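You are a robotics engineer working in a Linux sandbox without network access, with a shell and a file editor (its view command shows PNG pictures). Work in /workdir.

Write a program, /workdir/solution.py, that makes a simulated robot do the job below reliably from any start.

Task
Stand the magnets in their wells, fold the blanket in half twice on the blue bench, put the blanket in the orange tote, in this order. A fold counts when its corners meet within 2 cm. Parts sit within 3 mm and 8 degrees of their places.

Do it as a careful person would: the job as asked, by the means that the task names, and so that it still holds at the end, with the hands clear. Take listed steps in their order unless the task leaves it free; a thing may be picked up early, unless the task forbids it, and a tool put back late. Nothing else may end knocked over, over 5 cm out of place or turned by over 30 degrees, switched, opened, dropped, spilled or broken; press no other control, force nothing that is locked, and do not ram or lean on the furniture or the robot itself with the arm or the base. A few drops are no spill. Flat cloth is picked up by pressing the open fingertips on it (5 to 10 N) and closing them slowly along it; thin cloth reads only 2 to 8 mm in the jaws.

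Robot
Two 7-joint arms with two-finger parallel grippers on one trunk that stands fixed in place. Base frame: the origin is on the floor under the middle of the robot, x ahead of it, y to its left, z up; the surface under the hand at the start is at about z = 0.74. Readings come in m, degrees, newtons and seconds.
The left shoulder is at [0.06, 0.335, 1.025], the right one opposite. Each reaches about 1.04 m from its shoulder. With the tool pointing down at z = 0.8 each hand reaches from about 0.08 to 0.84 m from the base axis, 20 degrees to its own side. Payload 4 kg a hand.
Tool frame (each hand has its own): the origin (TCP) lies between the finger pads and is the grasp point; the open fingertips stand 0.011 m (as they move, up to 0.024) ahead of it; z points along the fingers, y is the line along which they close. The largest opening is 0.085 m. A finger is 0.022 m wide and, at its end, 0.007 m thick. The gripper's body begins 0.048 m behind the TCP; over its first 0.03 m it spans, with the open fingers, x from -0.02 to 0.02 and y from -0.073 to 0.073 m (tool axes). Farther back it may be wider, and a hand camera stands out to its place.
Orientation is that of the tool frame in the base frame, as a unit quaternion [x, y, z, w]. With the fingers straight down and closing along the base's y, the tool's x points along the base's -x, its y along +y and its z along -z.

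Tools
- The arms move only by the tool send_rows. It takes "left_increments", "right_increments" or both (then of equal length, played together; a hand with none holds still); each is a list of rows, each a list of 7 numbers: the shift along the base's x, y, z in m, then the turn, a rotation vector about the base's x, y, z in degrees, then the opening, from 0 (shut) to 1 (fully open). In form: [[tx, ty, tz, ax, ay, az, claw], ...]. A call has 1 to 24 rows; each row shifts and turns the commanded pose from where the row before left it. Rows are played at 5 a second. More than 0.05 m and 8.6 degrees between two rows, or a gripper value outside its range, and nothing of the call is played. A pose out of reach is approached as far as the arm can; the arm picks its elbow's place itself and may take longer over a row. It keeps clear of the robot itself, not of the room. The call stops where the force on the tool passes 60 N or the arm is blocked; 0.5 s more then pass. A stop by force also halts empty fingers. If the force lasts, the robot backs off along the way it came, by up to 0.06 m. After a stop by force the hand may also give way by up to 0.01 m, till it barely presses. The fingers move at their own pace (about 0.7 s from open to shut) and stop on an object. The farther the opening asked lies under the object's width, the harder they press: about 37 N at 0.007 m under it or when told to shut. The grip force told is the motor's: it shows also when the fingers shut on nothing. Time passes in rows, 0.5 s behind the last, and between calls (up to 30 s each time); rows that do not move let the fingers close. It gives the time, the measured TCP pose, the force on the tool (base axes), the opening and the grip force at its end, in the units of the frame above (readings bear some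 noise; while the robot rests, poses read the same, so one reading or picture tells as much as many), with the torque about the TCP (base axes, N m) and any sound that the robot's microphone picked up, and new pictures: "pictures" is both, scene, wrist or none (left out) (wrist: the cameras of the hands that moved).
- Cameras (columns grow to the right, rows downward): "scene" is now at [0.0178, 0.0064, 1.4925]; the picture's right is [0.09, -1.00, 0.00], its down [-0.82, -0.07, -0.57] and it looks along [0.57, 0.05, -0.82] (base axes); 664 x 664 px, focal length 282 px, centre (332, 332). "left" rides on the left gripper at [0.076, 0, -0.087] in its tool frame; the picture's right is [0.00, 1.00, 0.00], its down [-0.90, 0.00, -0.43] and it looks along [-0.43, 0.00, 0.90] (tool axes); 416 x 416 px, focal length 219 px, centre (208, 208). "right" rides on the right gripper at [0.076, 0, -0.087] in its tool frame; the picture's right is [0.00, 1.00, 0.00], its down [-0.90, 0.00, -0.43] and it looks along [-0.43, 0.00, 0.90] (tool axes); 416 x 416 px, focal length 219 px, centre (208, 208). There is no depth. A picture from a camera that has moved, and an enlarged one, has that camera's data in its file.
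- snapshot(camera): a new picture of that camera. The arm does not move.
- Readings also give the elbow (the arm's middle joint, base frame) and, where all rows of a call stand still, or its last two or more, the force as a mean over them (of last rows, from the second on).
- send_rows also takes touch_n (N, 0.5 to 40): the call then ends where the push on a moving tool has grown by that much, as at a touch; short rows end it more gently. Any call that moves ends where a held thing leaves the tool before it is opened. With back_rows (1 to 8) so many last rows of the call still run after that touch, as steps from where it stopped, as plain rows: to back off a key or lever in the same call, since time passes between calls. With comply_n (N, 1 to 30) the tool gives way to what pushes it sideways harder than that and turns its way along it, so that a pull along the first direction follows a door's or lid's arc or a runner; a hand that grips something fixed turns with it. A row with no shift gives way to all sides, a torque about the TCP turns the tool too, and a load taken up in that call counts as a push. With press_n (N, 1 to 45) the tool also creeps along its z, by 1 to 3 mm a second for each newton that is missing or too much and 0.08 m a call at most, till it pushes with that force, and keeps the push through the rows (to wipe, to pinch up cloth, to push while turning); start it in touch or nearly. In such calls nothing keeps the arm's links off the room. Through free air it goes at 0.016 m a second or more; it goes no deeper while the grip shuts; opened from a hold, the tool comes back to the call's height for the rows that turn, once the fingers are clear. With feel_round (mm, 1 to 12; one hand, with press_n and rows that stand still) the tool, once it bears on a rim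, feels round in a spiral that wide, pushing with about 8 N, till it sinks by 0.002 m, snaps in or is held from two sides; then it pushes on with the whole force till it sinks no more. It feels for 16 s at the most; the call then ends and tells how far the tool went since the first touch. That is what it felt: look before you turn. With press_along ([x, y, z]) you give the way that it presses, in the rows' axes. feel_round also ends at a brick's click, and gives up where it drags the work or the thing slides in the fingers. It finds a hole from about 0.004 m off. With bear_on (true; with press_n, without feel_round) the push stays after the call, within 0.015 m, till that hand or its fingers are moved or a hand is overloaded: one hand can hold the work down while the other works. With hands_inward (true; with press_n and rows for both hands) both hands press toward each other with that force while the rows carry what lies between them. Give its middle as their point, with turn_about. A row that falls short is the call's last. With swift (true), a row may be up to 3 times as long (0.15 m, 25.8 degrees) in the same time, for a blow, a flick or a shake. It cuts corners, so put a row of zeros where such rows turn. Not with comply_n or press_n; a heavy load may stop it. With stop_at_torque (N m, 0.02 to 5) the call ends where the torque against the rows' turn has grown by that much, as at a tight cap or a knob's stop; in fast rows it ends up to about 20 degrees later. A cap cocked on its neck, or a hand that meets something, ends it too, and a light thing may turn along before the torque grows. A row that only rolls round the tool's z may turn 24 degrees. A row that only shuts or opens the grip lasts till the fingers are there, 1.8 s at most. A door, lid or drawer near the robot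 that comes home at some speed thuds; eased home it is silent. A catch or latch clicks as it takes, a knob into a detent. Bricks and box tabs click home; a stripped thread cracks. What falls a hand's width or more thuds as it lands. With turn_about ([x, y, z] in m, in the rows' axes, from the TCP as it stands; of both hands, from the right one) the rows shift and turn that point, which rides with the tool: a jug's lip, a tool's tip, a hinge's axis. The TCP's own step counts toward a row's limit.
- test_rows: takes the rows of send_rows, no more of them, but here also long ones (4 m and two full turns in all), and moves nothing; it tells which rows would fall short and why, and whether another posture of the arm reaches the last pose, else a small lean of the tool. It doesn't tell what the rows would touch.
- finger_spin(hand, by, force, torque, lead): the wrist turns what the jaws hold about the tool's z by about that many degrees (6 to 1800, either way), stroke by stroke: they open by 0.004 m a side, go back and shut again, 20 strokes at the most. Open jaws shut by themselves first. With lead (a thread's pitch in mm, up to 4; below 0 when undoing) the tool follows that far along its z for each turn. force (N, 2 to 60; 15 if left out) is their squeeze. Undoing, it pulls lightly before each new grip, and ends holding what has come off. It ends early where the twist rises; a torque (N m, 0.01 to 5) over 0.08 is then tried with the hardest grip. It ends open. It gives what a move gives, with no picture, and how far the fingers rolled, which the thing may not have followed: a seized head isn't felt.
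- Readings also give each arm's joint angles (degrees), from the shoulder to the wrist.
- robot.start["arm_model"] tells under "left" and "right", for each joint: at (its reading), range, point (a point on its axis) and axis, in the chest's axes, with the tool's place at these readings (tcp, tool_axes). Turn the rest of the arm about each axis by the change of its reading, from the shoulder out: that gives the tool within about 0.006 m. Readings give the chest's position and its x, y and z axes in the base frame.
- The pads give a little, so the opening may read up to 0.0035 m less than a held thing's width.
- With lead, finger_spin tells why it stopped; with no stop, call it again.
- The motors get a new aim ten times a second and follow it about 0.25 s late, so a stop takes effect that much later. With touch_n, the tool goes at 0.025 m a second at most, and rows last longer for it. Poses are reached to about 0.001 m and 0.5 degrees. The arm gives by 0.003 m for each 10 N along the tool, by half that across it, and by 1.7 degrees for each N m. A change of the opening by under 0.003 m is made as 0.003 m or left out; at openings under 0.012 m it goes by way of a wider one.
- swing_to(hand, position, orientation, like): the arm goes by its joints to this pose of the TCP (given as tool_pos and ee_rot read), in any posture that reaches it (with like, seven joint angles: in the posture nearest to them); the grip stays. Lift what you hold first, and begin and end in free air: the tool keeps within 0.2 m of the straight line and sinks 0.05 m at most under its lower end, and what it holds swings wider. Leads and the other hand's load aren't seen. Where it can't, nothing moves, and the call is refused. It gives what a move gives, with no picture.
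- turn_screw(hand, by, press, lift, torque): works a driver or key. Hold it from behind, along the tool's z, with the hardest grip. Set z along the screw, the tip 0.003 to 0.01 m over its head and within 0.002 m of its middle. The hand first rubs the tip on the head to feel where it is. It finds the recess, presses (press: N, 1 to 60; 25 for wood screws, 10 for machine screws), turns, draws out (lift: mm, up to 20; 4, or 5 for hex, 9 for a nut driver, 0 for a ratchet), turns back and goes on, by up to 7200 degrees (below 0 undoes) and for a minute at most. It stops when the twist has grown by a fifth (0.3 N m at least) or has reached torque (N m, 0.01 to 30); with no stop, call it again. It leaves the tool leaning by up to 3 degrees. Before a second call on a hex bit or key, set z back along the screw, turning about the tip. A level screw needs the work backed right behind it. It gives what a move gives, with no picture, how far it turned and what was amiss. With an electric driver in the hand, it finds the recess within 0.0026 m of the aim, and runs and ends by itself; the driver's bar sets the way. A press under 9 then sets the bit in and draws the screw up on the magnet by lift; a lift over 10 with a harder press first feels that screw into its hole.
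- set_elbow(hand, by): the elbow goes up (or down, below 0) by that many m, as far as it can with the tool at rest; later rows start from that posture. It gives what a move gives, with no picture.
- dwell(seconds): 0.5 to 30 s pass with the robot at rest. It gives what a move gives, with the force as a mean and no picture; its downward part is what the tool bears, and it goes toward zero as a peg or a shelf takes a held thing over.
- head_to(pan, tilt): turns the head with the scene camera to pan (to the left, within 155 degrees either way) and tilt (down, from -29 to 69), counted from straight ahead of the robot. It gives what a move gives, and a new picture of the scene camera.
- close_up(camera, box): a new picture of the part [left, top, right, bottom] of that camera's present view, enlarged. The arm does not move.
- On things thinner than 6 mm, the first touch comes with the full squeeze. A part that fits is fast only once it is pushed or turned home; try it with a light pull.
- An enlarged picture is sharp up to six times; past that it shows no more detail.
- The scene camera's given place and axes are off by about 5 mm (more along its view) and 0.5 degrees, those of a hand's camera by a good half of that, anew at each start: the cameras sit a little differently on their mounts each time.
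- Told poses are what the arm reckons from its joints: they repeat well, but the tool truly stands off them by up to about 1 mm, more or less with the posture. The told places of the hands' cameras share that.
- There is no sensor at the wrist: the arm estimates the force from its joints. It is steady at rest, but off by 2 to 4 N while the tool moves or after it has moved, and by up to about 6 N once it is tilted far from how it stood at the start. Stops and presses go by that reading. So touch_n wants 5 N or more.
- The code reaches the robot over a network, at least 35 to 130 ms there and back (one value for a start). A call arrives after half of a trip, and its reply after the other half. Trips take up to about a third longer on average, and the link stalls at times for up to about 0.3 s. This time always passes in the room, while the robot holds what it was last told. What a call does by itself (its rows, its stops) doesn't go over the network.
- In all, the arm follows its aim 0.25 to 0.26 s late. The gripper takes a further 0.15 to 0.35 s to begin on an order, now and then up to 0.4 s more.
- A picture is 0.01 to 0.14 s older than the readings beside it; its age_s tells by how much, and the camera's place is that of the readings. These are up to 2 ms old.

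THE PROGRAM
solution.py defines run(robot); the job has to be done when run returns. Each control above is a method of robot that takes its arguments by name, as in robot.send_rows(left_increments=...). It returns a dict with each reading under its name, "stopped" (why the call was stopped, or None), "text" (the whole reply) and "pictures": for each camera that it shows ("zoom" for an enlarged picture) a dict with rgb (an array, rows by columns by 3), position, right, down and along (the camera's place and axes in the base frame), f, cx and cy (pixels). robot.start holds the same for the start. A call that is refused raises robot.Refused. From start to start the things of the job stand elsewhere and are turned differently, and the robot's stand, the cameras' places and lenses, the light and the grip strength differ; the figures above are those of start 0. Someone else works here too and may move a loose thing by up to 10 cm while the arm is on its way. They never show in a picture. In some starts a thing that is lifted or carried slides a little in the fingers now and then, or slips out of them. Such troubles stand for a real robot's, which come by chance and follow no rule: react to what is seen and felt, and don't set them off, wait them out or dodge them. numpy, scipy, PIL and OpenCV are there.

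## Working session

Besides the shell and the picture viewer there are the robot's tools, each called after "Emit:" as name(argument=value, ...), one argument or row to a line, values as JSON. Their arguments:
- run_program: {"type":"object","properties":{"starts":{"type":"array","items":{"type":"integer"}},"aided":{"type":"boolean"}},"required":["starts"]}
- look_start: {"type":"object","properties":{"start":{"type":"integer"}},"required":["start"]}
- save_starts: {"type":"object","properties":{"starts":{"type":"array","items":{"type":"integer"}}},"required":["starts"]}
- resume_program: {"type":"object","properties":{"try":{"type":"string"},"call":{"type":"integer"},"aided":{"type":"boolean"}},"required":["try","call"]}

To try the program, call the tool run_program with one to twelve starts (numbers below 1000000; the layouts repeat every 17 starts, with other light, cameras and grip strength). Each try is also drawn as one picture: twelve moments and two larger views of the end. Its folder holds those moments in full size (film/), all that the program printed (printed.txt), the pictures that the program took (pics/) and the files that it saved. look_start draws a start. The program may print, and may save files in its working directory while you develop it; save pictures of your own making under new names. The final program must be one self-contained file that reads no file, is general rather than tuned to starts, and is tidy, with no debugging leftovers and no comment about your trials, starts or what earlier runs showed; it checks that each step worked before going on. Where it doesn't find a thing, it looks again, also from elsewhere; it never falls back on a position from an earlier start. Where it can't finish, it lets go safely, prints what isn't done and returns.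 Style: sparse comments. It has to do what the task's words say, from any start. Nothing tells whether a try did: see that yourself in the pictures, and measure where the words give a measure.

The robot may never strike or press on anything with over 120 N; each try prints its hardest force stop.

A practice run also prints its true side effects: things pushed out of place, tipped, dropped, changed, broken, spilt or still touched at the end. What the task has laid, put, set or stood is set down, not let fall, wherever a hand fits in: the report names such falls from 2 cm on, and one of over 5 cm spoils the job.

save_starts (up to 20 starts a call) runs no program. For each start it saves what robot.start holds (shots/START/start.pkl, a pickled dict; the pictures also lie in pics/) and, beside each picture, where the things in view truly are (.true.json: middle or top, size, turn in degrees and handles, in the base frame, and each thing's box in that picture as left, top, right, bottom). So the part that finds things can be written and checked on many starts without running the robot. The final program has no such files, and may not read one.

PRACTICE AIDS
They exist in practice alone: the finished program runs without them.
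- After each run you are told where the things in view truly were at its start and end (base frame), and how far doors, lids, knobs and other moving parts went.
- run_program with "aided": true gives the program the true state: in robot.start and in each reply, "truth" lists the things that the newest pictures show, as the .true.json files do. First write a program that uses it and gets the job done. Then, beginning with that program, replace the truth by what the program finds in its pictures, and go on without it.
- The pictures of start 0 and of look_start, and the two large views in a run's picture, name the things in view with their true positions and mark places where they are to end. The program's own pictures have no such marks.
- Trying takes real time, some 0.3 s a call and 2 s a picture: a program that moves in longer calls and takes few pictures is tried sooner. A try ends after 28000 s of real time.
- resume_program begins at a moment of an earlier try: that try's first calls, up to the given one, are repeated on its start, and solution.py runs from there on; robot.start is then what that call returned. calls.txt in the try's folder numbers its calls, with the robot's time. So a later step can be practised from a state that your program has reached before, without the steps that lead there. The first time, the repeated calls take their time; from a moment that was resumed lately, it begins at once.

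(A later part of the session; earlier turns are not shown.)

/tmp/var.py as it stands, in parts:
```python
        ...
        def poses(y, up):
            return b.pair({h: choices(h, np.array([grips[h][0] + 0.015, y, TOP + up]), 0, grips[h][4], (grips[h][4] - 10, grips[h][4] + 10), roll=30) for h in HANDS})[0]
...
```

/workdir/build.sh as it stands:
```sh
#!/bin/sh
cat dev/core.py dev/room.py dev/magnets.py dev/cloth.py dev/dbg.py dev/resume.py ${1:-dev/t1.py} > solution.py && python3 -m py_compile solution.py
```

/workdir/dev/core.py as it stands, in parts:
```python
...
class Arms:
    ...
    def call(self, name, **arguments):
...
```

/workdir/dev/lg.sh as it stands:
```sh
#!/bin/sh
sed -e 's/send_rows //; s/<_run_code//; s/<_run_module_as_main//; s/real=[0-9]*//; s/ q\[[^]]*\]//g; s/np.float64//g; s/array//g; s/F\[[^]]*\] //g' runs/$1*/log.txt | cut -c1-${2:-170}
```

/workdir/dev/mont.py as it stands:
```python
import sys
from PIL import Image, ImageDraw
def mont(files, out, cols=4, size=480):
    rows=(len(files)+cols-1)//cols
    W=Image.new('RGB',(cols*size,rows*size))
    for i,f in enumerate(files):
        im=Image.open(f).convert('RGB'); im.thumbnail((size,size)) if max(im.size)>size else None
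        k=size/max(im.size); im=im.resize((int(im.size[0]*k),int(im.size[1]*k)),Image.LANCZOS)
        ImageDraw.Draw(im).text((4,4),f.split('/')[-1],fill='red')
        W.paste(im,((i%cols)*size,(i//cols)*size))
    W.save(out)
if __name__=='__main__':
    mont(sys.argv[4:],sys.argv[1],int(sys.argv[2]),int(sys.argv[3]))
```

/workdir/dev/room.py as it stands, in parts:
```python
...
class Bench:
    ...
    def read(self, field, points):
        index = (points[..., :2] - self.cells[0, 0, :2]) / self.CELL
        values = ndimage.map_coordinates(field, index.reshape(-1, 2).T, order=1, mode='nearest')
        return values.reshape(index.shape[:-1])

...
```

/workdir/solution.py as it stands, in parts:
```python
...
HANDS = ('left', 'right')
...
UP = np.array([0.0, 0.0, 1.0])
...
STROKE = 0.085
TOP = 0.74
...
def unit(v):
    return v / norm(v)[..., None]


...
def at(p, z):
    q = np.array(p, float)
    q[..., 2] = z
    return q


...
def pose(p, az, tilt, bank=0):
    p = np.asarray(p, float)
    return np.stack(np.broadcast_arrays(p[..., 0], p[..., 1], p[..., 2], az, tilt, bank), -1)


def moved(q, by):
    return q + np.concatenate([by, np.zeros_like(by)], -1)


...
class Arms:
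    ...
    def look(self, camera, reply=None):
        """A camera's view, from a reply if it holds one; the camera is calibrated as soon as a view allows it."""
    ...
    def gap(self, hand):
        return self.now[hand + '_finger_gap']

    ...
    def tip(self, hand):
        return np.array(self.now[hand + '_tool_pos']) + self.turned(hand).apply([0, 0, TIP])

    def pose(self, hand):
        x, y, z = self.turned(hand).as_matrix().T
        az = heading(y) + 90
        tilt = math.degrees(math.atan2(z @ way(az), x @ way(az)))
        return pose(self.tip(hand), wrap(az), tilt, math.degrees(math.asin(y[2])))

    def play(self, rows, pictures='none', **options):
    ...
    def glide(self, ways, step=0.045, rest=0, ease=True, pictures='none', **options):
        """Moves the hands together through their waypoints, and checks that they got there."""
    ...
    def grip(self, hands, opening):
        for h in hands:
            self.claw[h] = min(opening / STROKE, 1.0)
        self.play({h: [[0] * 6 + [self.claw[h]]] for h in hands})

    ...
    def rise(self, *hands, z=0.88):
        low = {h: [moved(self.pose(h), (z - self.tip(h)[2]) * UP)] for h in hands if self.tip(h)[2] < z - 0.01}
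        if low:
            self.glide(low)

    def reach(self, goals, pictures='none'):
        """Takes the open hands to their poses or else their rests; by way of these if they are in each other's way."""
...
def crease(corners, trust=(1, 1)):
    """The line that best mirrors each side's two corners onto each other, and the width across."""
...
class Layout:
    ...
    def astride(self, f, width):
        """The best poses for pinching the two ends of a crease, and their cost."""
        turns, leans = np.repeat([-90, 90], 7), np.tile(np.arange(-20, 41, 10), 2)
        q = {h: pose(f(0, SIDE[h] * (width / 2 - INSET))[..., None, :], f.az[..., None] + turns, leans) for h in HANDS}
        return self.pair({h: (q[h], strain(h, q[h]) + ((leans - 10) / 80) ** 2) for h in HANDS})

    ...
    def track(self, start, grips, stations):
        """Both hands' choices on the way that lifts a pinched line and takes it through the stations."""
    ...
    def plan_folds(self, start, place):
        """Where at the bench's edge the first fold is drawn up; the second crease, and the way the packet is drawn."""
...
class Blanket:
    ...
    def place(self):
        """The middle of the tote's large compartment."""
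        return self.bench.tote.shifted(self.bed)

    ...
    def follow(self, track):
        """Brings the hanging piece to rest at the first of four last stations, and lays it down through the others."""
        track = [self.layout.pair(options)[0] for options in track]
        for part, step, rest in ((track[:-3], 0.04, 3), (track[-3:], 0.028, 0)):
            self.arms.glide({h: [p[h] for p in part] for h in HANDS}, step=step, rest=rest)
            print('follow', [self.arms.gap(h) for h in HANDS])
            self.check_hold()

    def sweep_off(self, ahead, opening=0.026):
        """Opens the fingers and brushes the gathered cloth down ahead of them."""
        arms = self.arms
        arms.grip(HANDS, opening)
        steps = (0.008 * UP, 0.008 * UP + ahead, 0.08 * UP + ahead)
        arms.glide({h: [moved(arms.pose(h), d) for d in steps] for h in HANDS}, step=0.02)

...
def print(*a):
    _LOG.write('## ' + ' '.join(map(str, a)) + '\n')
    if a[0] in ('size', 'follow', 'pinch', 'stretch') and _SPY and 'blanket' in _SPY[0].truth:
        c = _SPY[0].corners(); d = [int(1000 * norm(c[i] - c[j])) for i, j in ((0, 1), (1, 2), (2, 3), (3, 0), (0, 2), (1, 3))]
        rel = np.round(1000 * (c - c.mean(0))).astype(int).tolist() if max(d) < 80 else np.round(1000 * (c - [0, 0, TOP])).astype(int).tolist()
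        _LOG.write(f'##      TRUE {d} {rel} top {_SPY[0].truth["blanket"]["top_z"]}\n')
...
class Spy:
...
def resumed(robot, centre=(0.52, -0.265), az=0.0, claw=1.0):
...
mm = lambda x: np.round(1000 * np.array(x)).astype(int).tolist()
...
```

```bash
cd /workdir && sh dev/lg.sh 048_start1 260; ls runs/048_start1/pics | head -40; python3 dev/mont.py v/m.png 3 500 runs/048_start1/pics/124_*.png runs/048_start1/pics/141_*.png runs/048_start1/pics/143_*.png runs/048_start1/pics/153_*.png runs/048_start1/pics/165_*.png
```

```text
[1] reach<view_at<inspect t=286.5  right+left | l [0.4876 0.1163 1.0539] gap 0.0853 g0.0 | r [ 0.559  -0.3207  1.06  ] gap 0.0853 g0.0
     c [[0.335, -0.123, 0.741], [0.327, 0.223, 0.741], [0.792, 0.247, 0.741], [0.807, -0.102, 0.741]] open 0.99 top 0.753
## shift left None [1.0316 1.     0.9927]
## size [ -7.6665 -10.1725] [-8.8737 -4.8277] [1.4545 1.2954 1.0012 1.6748] [ 0.7902  0.2475  0.3231  0.2313  0.8044 -0.0983  0.34   -0.1184]
##      TRUE [346, 465, 349, 472, 588, 579] [[335, -123, 1], [327, 223, 1], [792, 247, 1], [807, -102, 1]] top 0.753
[2] reach<hover<refine t=290.4  right+left | l [0.555  0.2127 0.9446] gap 0.0853 g0.1 | r [ 0.5665 -0.0826  0.945 ] gap 0.0853 g0.1
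## shift left [ 0.0013  0.0018 -0.0031] [1.0316 1.     0.9927]
## shift right [ 0.0008  0.0031 -0.0036] [0.9987 1.     0.9868]
## refine 0 [-1.8]
## refine 1 [8.0]
## packing [(8.3, 90.0, 1), (3.6, 90.0, -1), (8.1, -90.0, 1), (10.3, -90.0, -1)]
[3] pinch<fold<fold_twice t=293.1   | l [0.5505 0.2132 0.7433] gap 0.0626 g0.0 | r [ 0.5649 -0.0822  0.7432] gap 0.0619 g0.2
[4] pinch<fold<fold_twice t=299.7   | l [0.5533 0.2132 0.7432] gap 0.0105 g0.9 | r [ 0.5659 -0.0815  0.7434] gap 0.0105 g0.9
     c [[0.363, -0.123, 0.741], [0.357, 0.226, 0.741], [0.768, 0.253, 0.741], [0.79, -0.099, 0.741]] open 0.89 top 0.77
[5] grip<pinch<fold t=305.2   | l [0.5524 0.2134 0.7429] gap 0.0031 g7.6 | r [ 0.5664 -0.0818  0.7433] gap 0.0031 g7.4
     c [[0.368, -0.123, 0.741], [0.358, 0.226, 0.741], [0.759, 0.257, 0.741], [0.788, -0.095, 0.741]] open 0.88 top 0.771
[6] grip<pinch<fold t=306.8   | l [0.5523 0.2133 0.7434] gap 0.0119 g0.1 | r [ 0.5664 -0.0818  0.7439] gap 0.0122 g0.0
     c [[0.364, -0.12, 0.741], [0.357, 0.225, 0.741], [0.764, 0.254, 0.742], [0.788, -0.095, 0.741]] open 0.88 top 0.771
[7] grip<pinch<fold t=312.3   | l [0.5525 0.2132 0.7432] gap 0.0031 g3.4 | r [ 0.5667 -0.0816  0.7438] gap 0.0027 g30.3
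     c [[0.367, -0.123, 0.741], [0.358, 0.225, 0.741], [0.762, 0.255, 0.741], [0.788, -0.095, 0.741]] open 0.88 top 0.772
[8] grip<pinch<fold t=313.5   | l [0.5524 0.2133 0.7434] gap 0.0122 g0.1
     c [[0.367, -0.123, 0.741], [0.357, 0.225, 0.741], [0.764, 0.254, 0.742], [0.788, -0.095, 0.741]] open 0.88 top 0.772
[9] grip<pinch<fold t=319.0   | l [0.5527 0.2133 0.7432] gap 0.0027 g8.1
     c [[0.367, -0.123, 0.741], [0.358, 0.225, 0.741], [0.763, 0.254, 0.741], [0.788, -0.095, 0.741]] open 0.88 top 0.772
[10] grip<pinch<fold t=320.2   | l [0.5527 0.2131 0.7437] gap 0.0119 g0.1
     c [[0.367, -0.123, 0.741], [0.358, 0.225, 0.741], [0.764, 0.254, 0.742], [0.788, -0.095, 0.741]] open 0.88 top 0.772
[11] grip<pinch<fold t=325.7   | l [0.5531 0.213  0.7434] gap 0.0031 g3.1
     c [[0.367, -0.123, 0.741], [0.358, 0.225, 0.741], [0.763, 0.254, 0.741], [0.788, -0.095, 0.741]] open 0.88 top 0.772
[12] pinch<fold<fold_twice t=326.9   | l [0.5507 0.2135 0.7633] gap 0.0031 g3.7 | r [ 0.5652 -0.0823  0.7633] gap 0.0027 g30.4
     c [[0.366, -0.122, 0.741], [0.359, 0.225, 0.741], [0.762, 0.251, 0.741], [0.783, -0.099, 0.741]] open 0.87 top 0.784
## pinch [(0.0031, 3.7), (0.0027, 30.4)]
##      TRUE [347, 403, 350, 417, 544, 533] [[366, -122, 1], [359, 225, 1], [762, 251, 1], [783, -99, 1]] top 0.784
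[13] follow<fold<fold_twice t=331.3   | l [0.2707 0.2032 0.9926] gap 0.0031 g3.4 | r [ 0.2702 -0.0932  0.9922] gap 0.0027 g30.6
     c [[0.25, -0.131, 0.802], [0.267, 0.215, 0.797], [0.292, 0.227, 0.773], [0.274, -0.122, 0.772]] open 0.1 top 1.009
## follow [0.0031, 0.0027]
##      TRUE [346, 36, 349, 39, 361, 337] [[250, -131, 62], [267, 215, 57], [292, 227, 33], [274, -122, 32]] top 1.009
[14] follow<fold<fold_twice t=336.1   | l [0.5526 0.2033 0.7541] gap 0.0031 g3.4 | r [ 0.552  -0.0924  0.7549] gap 0.0027 g30.7
     c [[0.354, -0.126, 0.742], [0.363, 0.222, 0.743], [0.341, 0.234, 0.741], [0.34, -0.123, 0.741]] open 0.48 top 0.771
## follow [0.0031, 0.0027]
##      TRUE [348, 25, 357, 14, 360, 345] [[354, -126, 2], [363, 222, 3], [341, 234, 1], [340, -123, 1]] top 0.771
[15] grip<sweep_off<fold t=337.4   | l [0.5526 0.2036 0.754 ] gap 0.0265 g0.0 | r [ 0.552  -0.0924  0.7551] gap 0.0255 g0.0
     c [[0.354, -0.126, 0.742], [0.364, 0.222, 0.743], [0.341, 0.234, 0.741], [0.34, -0.122, 0.741]] open 0.48 top 0.77
[16] sweep_off<fold<fold_twice t=339.8   | l [0.587  0.2036 0.8347] gap 0.0265 g0.0 | r [ 0.5875 -0.0931  0.8353] gap 0.0255 g0.1
[17] reach<view_at<inspect t=343.3  right+left | l [0.3938 0.1008 0.9999] gap 0.0853 g0.1 | r [ 0.559  -0.3202  1.0604] gap 0.0847 g0.0
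## size [ 1.7962 -1.4293] [-2.398   2.3967] [1.3405 1.2561 3.246  1.0096] [ 0.3373  0.2325  0.3315 -0.1243  0.5724  0.2286  0.5714 -0.1249]
##      TRUE [348, 26, 356, 14, 360, 344] [[354, -126, 2], [364, 222, 3], [341, 234, 1], [340, -122, 1]] top 0.757
[18] reach<hover<refine t=347.0  right+left | l [0.3605 0.0537 0.874 ] gap 0.0853 g0.0 | r [0.5462 0.0525 0.8735] gap 0.0847 g0.0
## refine 0 [0.1, 1.2]
## refine 1 [1.5, -0.4]
[19] pinch<fold<fold_twice t=348.9   | l [0.3603 0.059  0.7459] gap 0.05 g0.2 | r [0.546  0.0559 0.7456] gap 0.05 g0.3
     c [[0.354, -0.125, 0.742], [0.364, 0.221, 0.743], [0.341, 0.233, 0.741], [0.34, -0.122, 0.741]] open 0.5 top 0.757
[20] pinch<fold<fold_twice t=353.2   | l [0.3613 0.0598 0.7456] gap 0.0109 g1.6 | r [0.5473 0.057  0.7437] gap 0.0109 g3.1
     c [[0.356, -0.106, 0.742], [0.362, 0.202, 0.743], [0.339, 0.214, 0.741], [0.342, -0.102, 0.741]] open 0.45 top 0.768
[21] grip<pinch<fold t=355.3   | l [0.3614 0.0581 0.7456] gap 0.0044 g30.8 | r [0.5472 0.0587 0.7451] gap 0.0024 g30.4
     c [[0.356, -0.104, 0.742], [0.366, 0.199, 0.743], [0.343, 0.211, 0.741], [0.343, -0.101, 0.741]] open 0.44 top 0.768
[22] pinch<fold<fold_twice t=356.5   | l [0.3609 0.0591 0.7659] gap 0.0041 g30.5 | r [0.5461 0.0561 0.7634] gap 0.0024 g30.8
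     c [[0.353, -0.099, 0.743], [0.374, 0.204, 0.743], [0.351, 0.216, 0.741], [0.34, -0.097, 0.741]] open 0.44 top 0.783
## pinch [(0.0041, 30.5), (0.0024, 30.8)]
##      TRUE [303, 26, 313, 13, 315, 302] [[353, -99, 3], [374, 204, 3], [351, 216, 1], [340, -97, 1]] top 0.783
[23] follow<fold<fold_twice t=360.2   | l [0.3616 0.1737 0.9177] gap 0.0041 g31.0 | r [0.5475 0.1706 0.9169] gap 0.0024 g30.7
     c [[0.353, 0.173, 0.755], [0.377, 0.182, 0.765], [0.346, 0.177, 0.753], [0.346, 0.175, 0.751]] open 0.07 top 0.93
## follow [0.0041, 0.0024]
##      TRUE [27, 33, 2, 8, 8, 34] [[-3, -4, -1], [21, 5, 9], [-10, 0, -3], [-10, -2, -5]] top 0.93
[24] follow<fold<fold_twice t=363.5   | l [ 0.3591 -0.0495  0.7528] gap 0.0044 g30.3 | r [ 0.5443 -0.05    0.7554] gap 0.0024 g31.0
     c [[0.355, 0.096, 0.741], [0.38, 0.107, 0.746], [0.348, 0.113, 0.743], [0.349, 0.11, 0.741]] open 0.24 top 0.771
## follow [0.0044, 0.0024]
##      TRUE [27, 32, 3, 15, 18, 31] [[-3, -10, -2], [22, 1, 3], [-10, 7, 0], [-9, 4, -2]] top 0.771
[25] grip<sweep_off<fold t=366.1   | l [ 0.3587 -0.0493  0.7517] gap 0.0265 g0.0 | r [ 0.5434 -0.0497  0.7572] gap 0.0265 g0.0
     c [[0.353, 0.098, 0.741], [0.377, 0.11, 0.746], [0.346, 0.115, 0.742], [0.346, 0.112, 0.741]] open 0.25 top 0.77
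[26] sweep_off<fold<fold_twice t=368.4   | l [ 0.3587 -0.0844  0.8325] gap 0.0265 g0.0 | r [ 0.5437 -0.0869  0.832 ] gap 0.0265 g0.1
     c [[0.358, 0.099, 0.741], [0.383, 0.109, 0.746], [0.352, 0.116, 0.743], [0.352, 0.113, 0.741]] open 0.26 top 0.765
[27] reach<view_at<inspect t=371.4  right+left | l [0.3906 0.0634 0.9466] gap 0.0847 g0.1 | r [ 0.56   -0.3206  1.0602] gap 0.0853 g0.0
## size [4.3787 3.8236] [12.6714  0.5944] [0.9228 3.4396 0.9872 1.3067] [ 0.3529  0.1171  0.3309 -0.0634  0.6014  0.0881  0.5675 -0.0901]
##      TRUE [27, 31, 3, 15, 18, 31] [[-3, -10, -2], [22, 0, 3], [-9, 7, 0], [-9, 4, -2]] top 0.765
[28] reach<view_at<survey_tote t=374.9  right+left | l [0.526  0.5168 1.0602] gap 0.0847 g0.0 | r [ 0.3915 -0.2844  1.0404] gap 0.0853 g0.0
## tote [ 0.5203 -0.265   0.74  ] -0.05265045166015625 0.34636032581329346 0.22987772524356842 True
[29] reach<put_away t=379.5   | l [ 0.3612 -0.0269  0.7995] gap 0.0847 g0.1 | r [ 0.546  -0.047   0.7995] gap 0.0853 g0.1
[30] pinch<put_away t=381.0   | l [ 0.3579 -0.0489  0.7445] gap 0.0581 g0.1 | r [ 0.5437 -0.0709  0.7441] gap 0.0585 g0.1
[31] pinch<put_away t=384.0   | l [ 0.3627 -0.028   0.7473] gap 0.0105 g1.2 | r [ 0.5471 -0.0469  0.7439] gap 0.0112 g10.2
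     c [[0.357, 0.096, 0.741], [0.385, 0.108, 0.746], [0.351, 0.113, 0.742], [0.351, 0.11, 0.741]] open 0.23 top 0.768
[32] grip<pinch<put_away t=385.9   | l [ 0.3631 -0.0266  0.7475] gap 0.0041 g31.4 | r [ 0.5472 -0.0461  0.7442] gap 0.0085 g24.9
     c [[0.356, 0.095, 0.741], [0.384, 0.104, 0.746], [0.35, 0.109, 0.743], [0.349, 0.109, 0.741]] open 0.23 top 0.77
[33] pinch<put_away t=387.1   | l [ 0.362  -0.0256  0.7669] gap 0.0037 g30.2 | r [ 0.546  -0.0467  0.7628] gap 0.0041 g10.1
     c [[0.355, 0.097, 0.741], [0.377, 0.097, 0.747], [0.343, 0.101, 0.744], [0.349, 0.111, 0.741]] open 0.23 top 0.789
## pinch [(0.0037, 30.2), (0.0041, 10.1)]
##      TRUE [22, 34, 12, 15, 12, 31] [[-1, -5, -2], [21, -5, 4], [-13, -1, 1], [-7, 9, -2]] top 0.789
[34] follow<put_away t=390.7   | l [ 0.4547 -0.1128  0.9313] gap 0.0037 g30.5 | r [ 0.6411 -0.1132  0.932 ] gap 0.0041 g10.7
     c [[0.451, -0.108, 0.767], [0.465, -0.093, 0.805], [0.424, -0.108, 0.805], [0.445, -0.105, 0.769]] open 0.08 top 0.953
## follow [0.0037, 0.0041]
##      TRUE [43, 43, 41, 7, 46, 42] [[5, -5, -20], [19, 10, 18], [-22, -5, 18], [-1, -2, -18]] top 0.953
[35] follow<put_away t=393.9   | l [ 0.4547 -0.32    0.7592] gap 0.0037 g31.0 | r [ 0.6411 -0.3198  0.7563] gap 0.0041 g11.1
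     c [[0.441, -0.169, 0.746], [0.455, -0.188, 0.749], [0.415, -0.198, 0.745], [0.436, -0.169, 0.747]] open 0.24 top 0.781
## follow [0.0037, 0.0041]
##      TRUE [23, 41, 35, 5, 38, 26] [[4, 12, -1], [18, -7, 2], [-22, -17, -2], [-1, 12, 0]] top 0.781
[36] grip<sweep_off<put_away t=395.9   | l [ 0.4548 -0.3199  0.7601] gap 0.0255 g0.0 | r [ 0.6409 -0.3195  0.7566] gap 0.0258 g0.1
     c [[0.441, -0.168, 0.745], [0.456, -0.187, 0.749], [0.416, -0.197, 0.745], [0.437, -0.168, 0.746]] open 0.25 top 0.776
[37] sweep_off<put_away t=398.2   | l [ 0.4542 -0.3447  0.8369] gap 0.0255 g0.1 | r [ 0.6407 -0.3446  0.8363] gap 0.0258 g0.1
[38] reach<view_at<inspect t=403.5  right+left | l [0.5257 0.517  1.0591] gap 0.0853 g0.1 | r [ 0.4696 -0.2766  0.9463] gap 0.0853 g0.0
## size [5.164  1.3205] [26.607  10.1557] [0.6842 1.6796 8.6217 0.9707] [ 0.4152 -0.1663  0.4271 -0.3486  0.6793 -0.1637  0.6747 -0.3425]
##      TRUE [24, 41, 35, 4, 38, 27] [[4, 12, -1], [19, -7, 3], [-22, -17, -1], [-1, 12, 0]] top 0.767
121_left.json
121_left.png
121_right.json
121_right.png
122_left.json
122_left.png
122_right.json
122_right.png
124_left.json
124_left.png
124_right.json
124_right.png
141_left.json
141_left.png
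141_right.json
141_right.png
143_left.json
143_left.png
143_right.json
143_right.png
153_left.json
153_left.png
153_right.json
153_right.png
154_left.json
154_left.png
154_right.json
154_right.png
165_left.json
165_left.png
165_right.json
165_right.png
```

View /workdir/v/m.png

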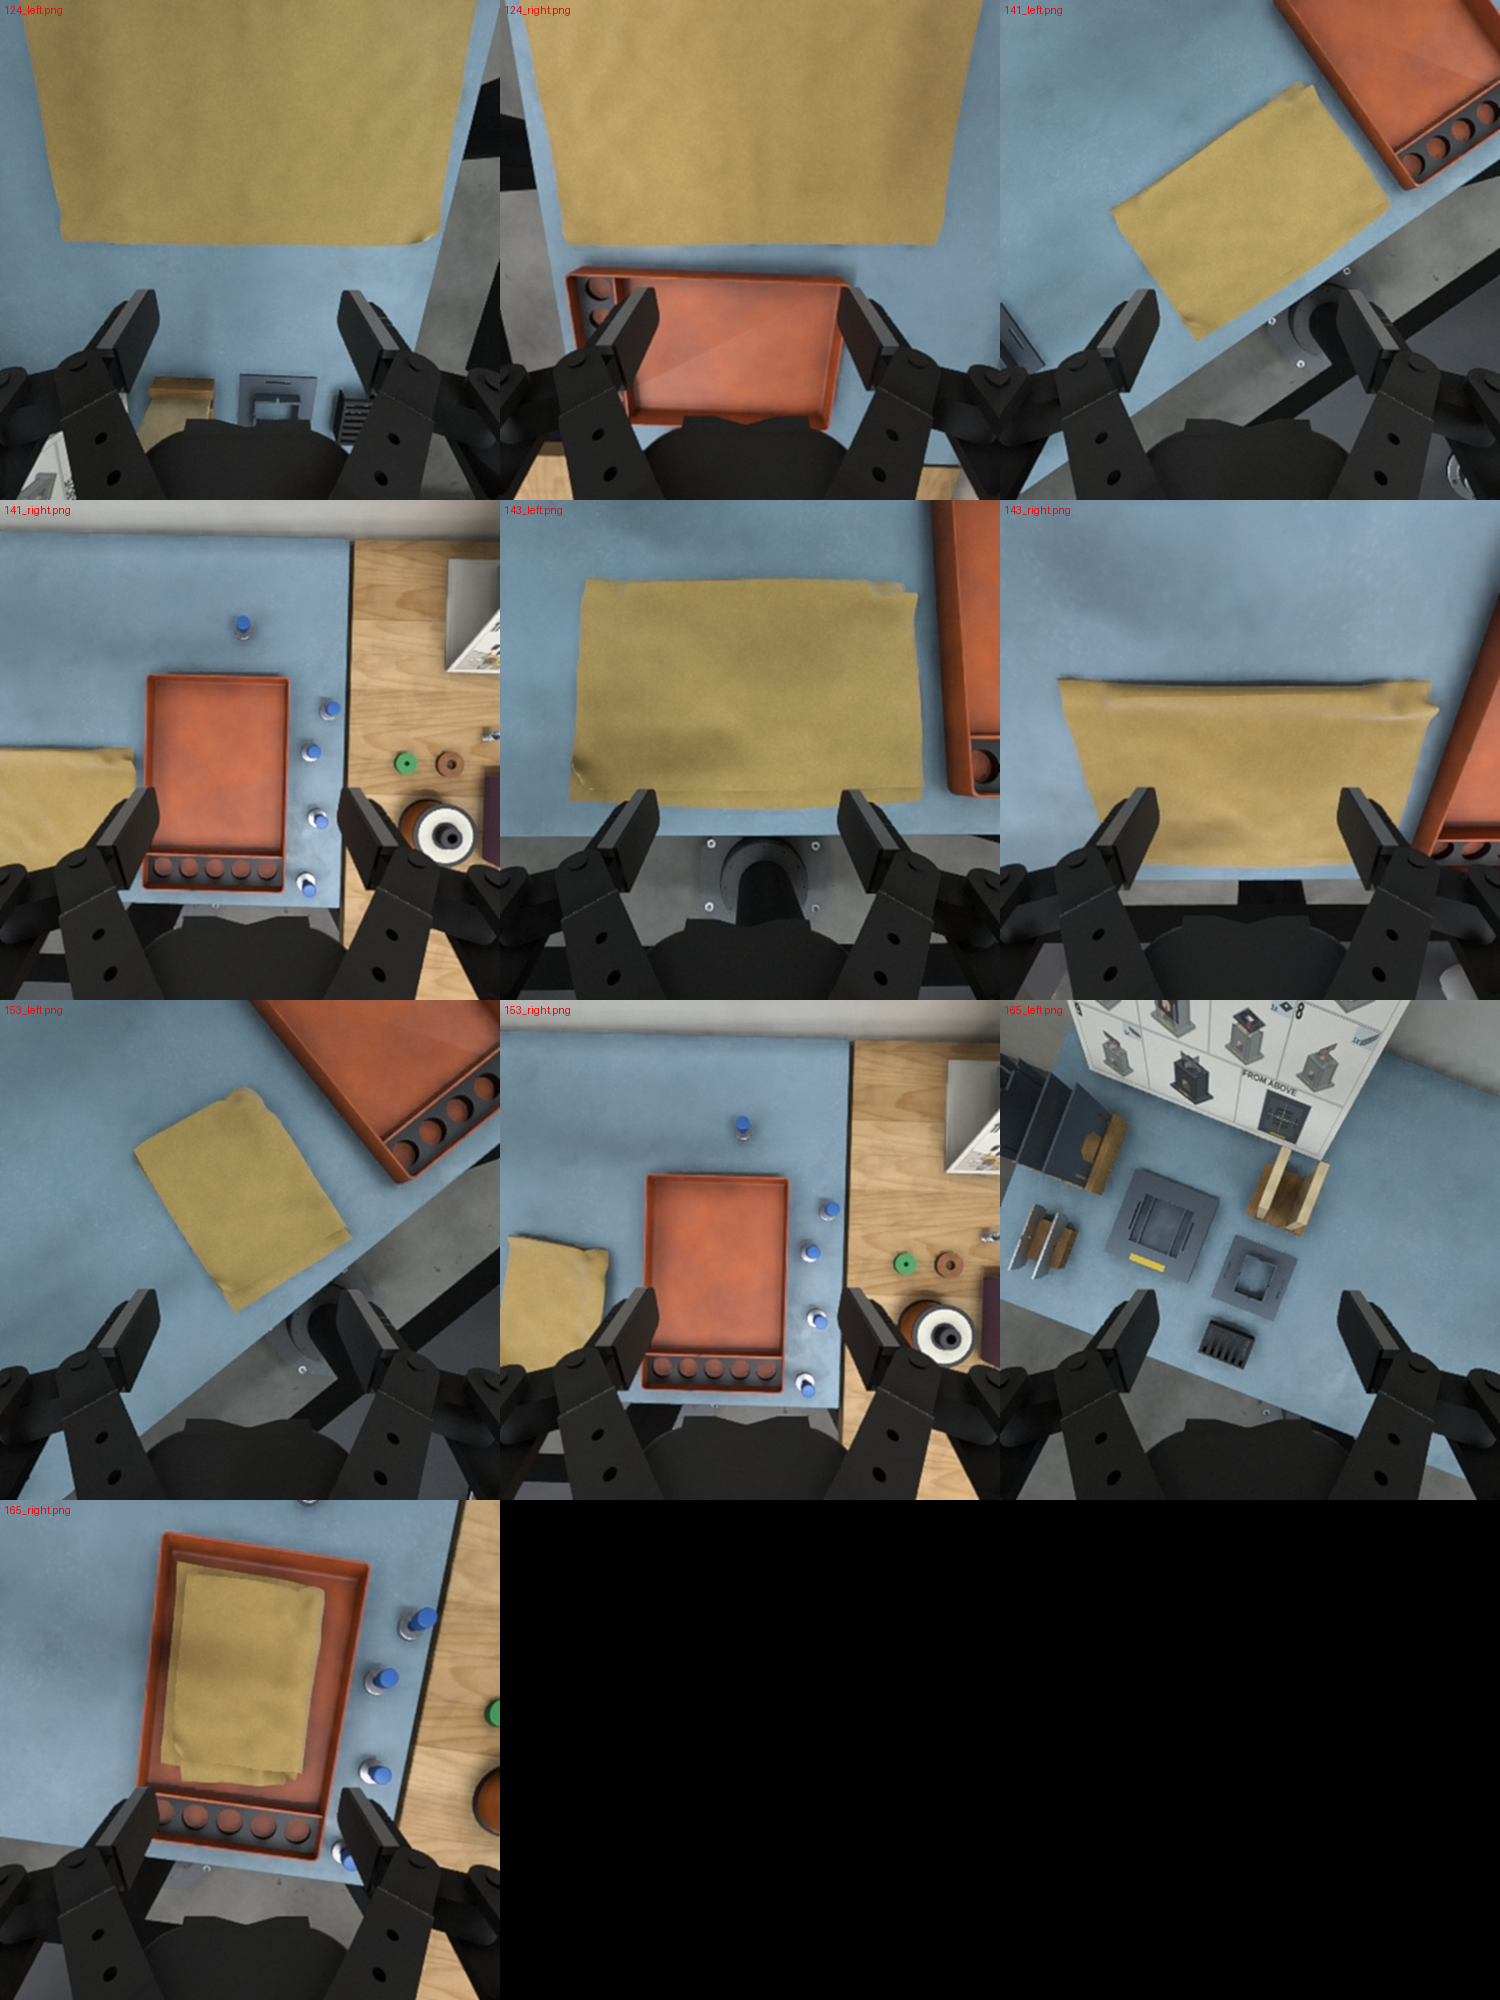

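```bash
cd /workdir && cat var.sh && cat > dev/t21.py <<'EOF'


def true_corners(robot):
    c = at(robot.corners(), TOP)
    return c

def xpinch(robot, b, poses, opening, press, slow=0.007, lift=0.002, ahead=None):
    arms = b.arms
    c0 = robot.corners()
    for h in poses:
        arms.claw[h] = opening / STROKE
    low = 0.01 - 0.012 * (opening / STROKE) ** 2
    arms.glide({h: [moved(q, up * UP) for up in (0.05, low)] for h, q in poses.items()}, rest=1)
    def rep(name):
        print(name, 'moved', mm((robot.corners() - c0) @ ahead), 'hands', [(mm((arms.tip(h) - poses[h][:3]) @ ahead), round(1000 * (arms.tip(h)[2] - TOP), 1), round(float(arms.pose(h)[5]), 2), arms.gap(h), arms.now[h + '_grasp_force'], arms.now[h + '_ft_force'], arms.now[h + '_ft_torque']) for h in poses])
    rep('over')
    arms.play({h: [[0] * 6 + [opening / STROKE]] * 4 for h in poses}, press_n=press, press_along=[0, 0, -1])
    rep('pressed')
    widths = np.r_[np.linspace(opening, 0.012, round(opening / slow)), 0.012]
    rows = np.c_[np.zeros((len(widths), 6)), widths / STROKE]
    arms.play({h: rows for h in poses}, press_n=press, press_along=[0, 0, -1])
    rep('gathered')
    arms.play({h: [[0, 0, lift, 0, 0, 0, 0.012 / STROKE]] for h in poses})
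    rep('eased')
    arms.grip(poses, 0)
    rep('shut')
    arms.play({h: [[0, 0, 0.012, 0, 0, 0, 0]] * 2 + [[0] * 7] for h in poses})
    rep('lifted')

def run(robot):
    robot = Spy(robot)
    try:
        arms, bench = resumed(robot, claw=1.0)
        b = Blanket(arms, bench, 0.0275)
        arms.rise(*HANDS)
        c = true_corners(robot)
        c[1] += [-0.008, 0.006, 0]
        corners = np.array([[c[2], c[1]], [c[3], c[0]]])
        f, width = crease(corners)
        stations, second, sign = b.layout.plan_folds(f, b.place())
        opening, press = KKK
        grips = b.layout.astride(f, width)[0]
        arms.reach({h: moved(q, 0.06 * UP) for h, q in grips.items()})
        xpinch(robot, b, grips, opening, press, ahead=f.ahead)
        b.follow(b.layout.track(f, grips, stations))
        print('banks', [arms.pose(h)[3:] for h in HANDS])
        b.sweep_off(0.035 * unit(at(stations[-1].origin - stations[0].origin, 0)))
        print('size')
    except Exception:
        print(_tb.format_exc())
        arms.look('scene')
EOF
./var.sh dev/t21.py "0.062, 14"; tail -n 22 solution.py | head -8
```

```text
#!/bin/sh
sed "s/KKK/$2/" $1 > /tmp/var.py && ./build.sh /tmp/var.py; date
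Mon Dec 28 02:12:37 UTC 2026
def run(robot):
    robot = Spy(robot)
    try:
        arms, bench = resumed(robot, claw=1.0)
        b = Blanket(arms, bench, 0.0275)
        arms.rise(*HANDS)
        c = true_corners(robot)
        c[1] += [-0.008, 0.006, 0]
```

Emit:
resume_program(
  try="024_start1",
  call=92,
  aided=true,
)

```text
start 1: the program ran to its end; ended at 314 s after 11 calls; force stops 0; side effects: none; picture: runs/049_start1/film.png
truly, at the start (base frame, m): magnet middle [0.575, -0.422, 0.757], turned 58.0 degrees; magnet middle [0.352, -0.42, 0.757], turned 84.0 degrees; magnet middle [0.464, -0.437, 0.757], turned -59.0 degrees; magnet middle [0.646, -0.451, 0.757], turned -143.0 degrees; magnet middle [0.78, -0.303, 0.757], turned -150.0 degrees; blanket middle [0.621, 0.149, 0.76], its own corners [[0.463, 0.176, 0.741], [0.582, 0.106, 0.741], [0.682, 0.225, 0.746], [0.626, 0.102, 0.741]], 23% lying open; blue bench top [0.625, 0.234, 0.74], turned 90.0 degrees; orange tote top [0.548, -0.265, 0.744], turned -90.0 degrees; spool washer middle [0.56, -0.585, 0.745], turned -90.0 degrees; small wire spool middle [0.45, -0.628, 0.769], turned -90.0 degrees; tote middle [0.52, -0.265, 0.756], turned -90.0 degrees; brake disc middle [0.56, -0.66, 0.745], turned -90.0 degrees; brake spring middle [0.61, -0.725, 0.75], turned -90.0 degrees; wing nut middle [0.61, -0.795, 0.75], turned -90.0 degrees
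truly, at the end (base frame, m): magnet middle [0.575, -0.422, 0.757], turned 58.0 degrees; magnet middle [0.352, -0.42, 0.757], turned 84.0 degrees; magnet middle [0.464, -0.437, 0.757], turned -59.0 degrees; magnet middle [0.646, -0.451, 0.757], turned -143.0 degrees; magnet middle [0.78, -0.303, 0.757], turned -150.0 degrees; blanket middle [0.458, 0.06, 0.742], its own corners [[0.352, -0.125, 0.741], [0.347, 0.22, 0.741], [0.351, 0.241, 0.741], [0.347, -0.114, 0.741]], 51% lying open; blue bench top [0.625, 0.234, 0.74], turned 90.0 degrees; orange tote top [0.548, -0.265, 0.744], turned -90.0 degrees; tote middle [0.52, -0.265, 0.756], turned -90.0 degrees; firebrick liner middle [0.64, 0.474, 0.803], turned -90.0 degrees; liner comb middle [0.64, 0.5, 0.752], turned -90.0 degrees; flue top middle [0.5, 0.497, 0.75], turned -90.0 degrees; firebrick liner middle [0.64, 0.526, 0.803], turned -90.0 degrees; fire grate middle [0.38, 0.5, 0.752], turned 0.0 degrees
```

```bash
cd /workdir; grep '^##' runs/049_start1/log.txt | cut -c1-300; grep -c . runs/049_start1/log.txt; grep '^\[' runs/049_start1/log.txt | cut -c1-60
```

```text
## packing [(8.3, 90.0, 1), (3.6, 90.0, -1), (8.1, -90.0, 1), (10.3, -90.0, -1)]
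## over moved [0, 0, 0, 0] hands [(0, 4.1, -0.12, 0.0626, 0.0, [0.5, 0.1, 1.1], [-0.22, 0.08, 0.08]), (0, 3.6, 0.09, 0.0619, 0.1, [-1.1, 0.0, 2.3], [-0.17, -0.31, 0.13])]
## pressed moved [0, 0, 0, 0] hands [(1, -2.4, -0.22, 0.0632, 2.3, [-1.7, 0.3, 11.3], [0.02, 0.12, -0.04]), (1, -2.3, 0.11, 0.0629, 2.9, [-3.0, -0.7, 11.4], [-0.16, -0.15, 0.08])]
## gathered moved [28, 27, -23, -22] hands [(2, 3.6, -0.47, 0.0105, 1.6, [-1.3, -0.6, 13.2], [-0.05, 0.15, -0.07]), (2, 3.4, 0.37, 0.0109, 2.8, [-0.7, -1.6, 14.2], [-0.16, -0.25, -0.06])]
## eased moved [28, 27, -23, -22] hands [(2, 3.6, -0.39, 0.0105, 2.1, [-0.7, 0.3, 11.6], [-0.05, 0.15, -0.07]), (2, 3.4, 0.37, 0.0109, 3.1, [0.2, -1.2, 11.1], [-0.13, -0.29, -0.06])]
## shut moved [33, 31, -30, -24] hands [(2, 3.5, -0.8, 0.0031, 7.2, [-0.6, -0.2, 12.0], [0.11, 0.11, -0.09]), (2, 3.4, 0.78, 0.0041, 7.1, [-2.0, -0.1, 10.7], [-0.09, -0.58, 0.01])]
## lifted moved [35, 27, -36, -26] hands [(0, 21.2, -0.39, 0.0027, 5.4, [1.0, -1.2, -1.7], [-0.08, 0.08, -0.13]), (0, 20.3, 0.36, 0.0031, 3.5, [-2.0, 1.5, -1.1], [-0.07, -0.43, 0.04])]
## follow [0.0027, 0.0031]
##      TRUE [340, 32, 345, 17, 356, 329] [[258, -121, 45], [256, 219, 44], [284, 235, 46], [269, -110, 38]] top 1.012
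## follow [0.0027, 0.0031]
##      TRUE [345, 21, 355, 12, 366, 334] [[352, -125, 1], [347, 220, 1], [351, 241, 1], [346, -114, 1]] top 0.775
## banks [array([-90.    ,  10.0659,   0.    ]), array([89.7373,  9.6557,  0.2218])]
## size
##      TRUE [345, 21, 355, 12, 366, 334] [[352, -125, 1], [347, 220, 1], [351, 241, 1], [347, -114, 1]] top 0.757
33
[1] send_rows reach<_run_code<_run_module_as_main t=285.2 re
[2] send_rows xpinch<_run_code<_run_module_as_main t=286.9 r
[3] send_rows xpinch<_run_code<_run_module_as_main t=288.3 r
[4] send_rows xpinch<_run_code<_run_module_as_main t=294.2 r
[5] send_rows xpinch<_run_code<_run_module_as_main t=295.0 r
[6] send_rows grip<xpinch<_run_code t=300.5 real=69  | l [0.
[7] send_rows xpinch<_run_code<_run_module_as_main t=301.7 r
[8] send_rows follow<_run_code<_run_module_as_main t=306.2 r
[9] send_rows follow<_run_code<_run_module_as_main t=310.9 r
[10] send_rows grip<sweep_off<_run_code t=312.1 real=123  | 
[11] send_rows sweep_off<_run_code<_run_module_as_main t=314
```

```bash
cd /workdir && python3 - <<'EOF'
s=open('dev/t21.py').read()
s=s.replace("    def rep(name):\n","    def rep(name):\n        if name in ('gathered','shut','lifted'):\n            for h in HANDS: arms.call('close_up', camera=h, box=[128, 170, 288, 330])\n")
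s=s.replace("mm((robot.corners() - c0) @ ahead),","mm((robot.corners() - c0) @ ahead), mm((robot.corners() - c0) @ np.cross(UP, ahead)),")
s=s.replace("        print('banks'","        for h in HANDS: arms.call('close_up', camera=h, box=[108, 130, 308, 330])\n        print('banks'")
open('dev/t21.py','w').write(s)
EOF
./var.sh dev/t21.py "0.045, 14"
```

```text
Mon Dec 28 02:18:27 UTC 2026
```

Emit:
resume_program(
  try="024_start1",
  call=92,
  aided=true,
)

```text
start 1: the program ran to its end; ended at 312 s after 19 calls; force stops 0; side effects: none; picture: runs/050_start1/film.png
truly, at the start (base frame, m): magnet middle [0.575, -0.422, 0.757], turned 58.0 degrees; magnet middle [0.352, -0.42, 0.757], turned 84.0 degrees; magnet middle [0.464, -0.437, 0.757], turned -59.0 degrees; magnet middle [0.646, -0.451, 0.757], turned -143.0 degrees; magnet middle [0.78, -0.303, 0.757], turned -150.0 degrees; blanket middle [0.621, 0.149, 0.76], its own corners [[0.463, 0.176, 0.741], [0.582, 0.106, 0.741], [0.682, 0.225, 0.746], [0.626, 0.102, 0.741]], 23% lying open; blue bench top [0.625, 0.234, 0.74], turned 90.0 degrees; orange tote top [0.548, -0.265, 0.744], turned -90.0 degrees; spool washer middle [0.56, -0.585, 0.745], turned -90.0 degrees; small wire spool middle [0.45, -0.628, 0.769], turned -90.0 degrees; tote middle [0.52, -0.265, 0.756], turned -90.0 degrees; brake disc middle [0.56, -0.66, 0.745], turned -90.0 degrees; brake spring middle [0.61, -0.725, 0.75], turned -90.0 degrees; wing nut middle [0.61, -0.795, 0.75], turned -90.0 degrees
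truly, at the end (base frame, m): magnet middle [0.575, -0.422, 0.757], turned 58.0 degrees; magnet middle [0.352, -0.42, 0.757], turned 84.0 degrees; magnet middle [0.464, -0.437, 0.757], turned -59.0 degrees; magnet middle [0.646, -0.451, 0.757], turned -143.0 degrees; magnet middle [0.78, -0.303, 0.757], turned -150.0 degrees; blanket middle [0.447, 0.056, 0.742], its own corners [[0.335, -0.121, 0.742], [0.345, 0.225, 0.743], [0.333, 0.231, 0.741], [0.339, -0.124, 0.741]], 51% lying open; blue bench top [0.625, 0.234, 0.74], turned 90.0 degrees; orange tote top [0.548, -0.265, 0.744], turned -90.0 degrees; tote middle [0.52, -0.265, 0.756], turned -90.0 degrees; firebrick liner middle [0.64, 0.474, 0.803], turned -90.0 degrees; liner comb middle [0.64, 0.5, 0.752], turned -90.0 degrees; flue top middle [0.5, 0.497, 0.75], turned -90.0 degrees; firebrick liner middle [0.64, 0.526, 0.803], turned -90.0 degrees; fire grate middle [0.38, 0.5, 0.752], turned 0.0 degrees
```

```bash
cd /workdir; grep '^##' runs/050_start1/log.txt | cut -c1-200; ls runs/050_start1/pics/*.png; python3 dev/mont.py v/m.png 4 450 $(ls runs/050_start1/pics/*zoom*.png)
```

```text
## packing [(8.3, 90.0, 1), (3.6, 90.0, -1), (8.1, -90.0, 1), (10.3, -90.0, -1)]
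## over moved [0, 0, 0, 0] [0, 0, 0, 0] hands [(0, 6.7, -0.2, 0.0452, 0.2, [0.9, 0.1, 1.3], [-0.19, 0.18, 0.06]), (0, 7.3, 0.09, 0.0452, 0.1, [-2.5, 0.1, 2.9], [-0.15, -0.45, 0.1])]
## pressed moved [0, 0, 0, 0] [0, 0, 0, 0] hands [(1, 1.0, -0.38, 0.0459, 1.8, [-2.1, 0.7, 13.0], [-0.03, 0.18, -0.04]), (1, 0.5, 0.17, 0.0456, 0.9, [-1.3, 0.1, 11.1], [-0.3, -0.23, 0.06])]
## gathered moved [20, 23, -14, -15] [0, 2, 3, 0] hands [(4, 3.5, -0.72, 0.0105, 1.5, [0.2, 1.1, 14.1], [-0.04, -0.03, -0.07]), (2, 2.8, 0.44, 0.0105, 0.4, [-1.6, -0.2, 12.7], [-0.2, -0.29, -0.08])]
## eased moved [20, 23, -14, -15] [0, 2, 3, 0] hands [(4, 3.5, -0.56, 0.0099, 0.6, [0.7, 0.5, 10.6], [-0.06, -0.06, -0.07]), (2, 2.8, 0.44, 0.0105, 0.6, [-1.2, 0.0, 11.1], [-0.19, -0.33, -0.08])]
## shut moved [23, 24, -16, -17] [-1, 2, 3, 0] hands [(3, 3.1, -0.47, 0.0027, 7.1, [0.4, 0.6, 11.0], [-0.08, 0.13, -0.04]), (3, 3.0, 0.59, 0.0024, 31.0, [-0.9, 0.0, 9.4], [-0.2, -0.34, 0.05])]
## lifted moved [20, 23, -17, -20] [1, 1, 1, -1] hands [(1, 21.3, -0.23, 0.0027, 7.6, [0.8, 0.0, -1.7], [-0.06, 0.09, -0.16]), (0, 20.5, 0.27, 0.0024, 30.9, [-0.5, -1.4, -0.1], [0.08, -0.35, -0.21])]
## follow [0.0027, 0.0024]
##      TRUE [343, 16, 353, 11, 351, 345] [[251, -121, 32], [258, 222, 40], [266, 230, 28], [262, -123, 33]] top 1.009
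## follow [0.0027, 0.0024]
##      TRUE [346, 13, 355, 5, 352, 349] [[335, -121, 2], [345, 225, 3], [333, 231, 1], [339, -124, 1]] top 0.772
## banks [array([-90.0528,   9.8972,  -0.3299]), array([89.9193, 10.0588, -0.0071])]
## size
##      TRUE [346, 13, 355, 5, 352, 349] [[335, -121, 2], [345, 225, 3], [333, 231, 1], [339, -124, 1]] top 0.755
runs/050_start1/pics/122_left.png
runs/050_start1/pics/122_right.png
runs/050_start1/pics/127_zoom.png
runs/050_start1/pics/128_zoom.png
runs/050_start1/pics/132_zoom.png
runs/050_start1/pics/133_zoom.png
runs/050_start1/pics/135_zoom.png
runs/050_start1/pics/136_zoom.png
runs/050_start1/pics/139_zoom.png
runs/050_start1/pics/140_zoom.png
```

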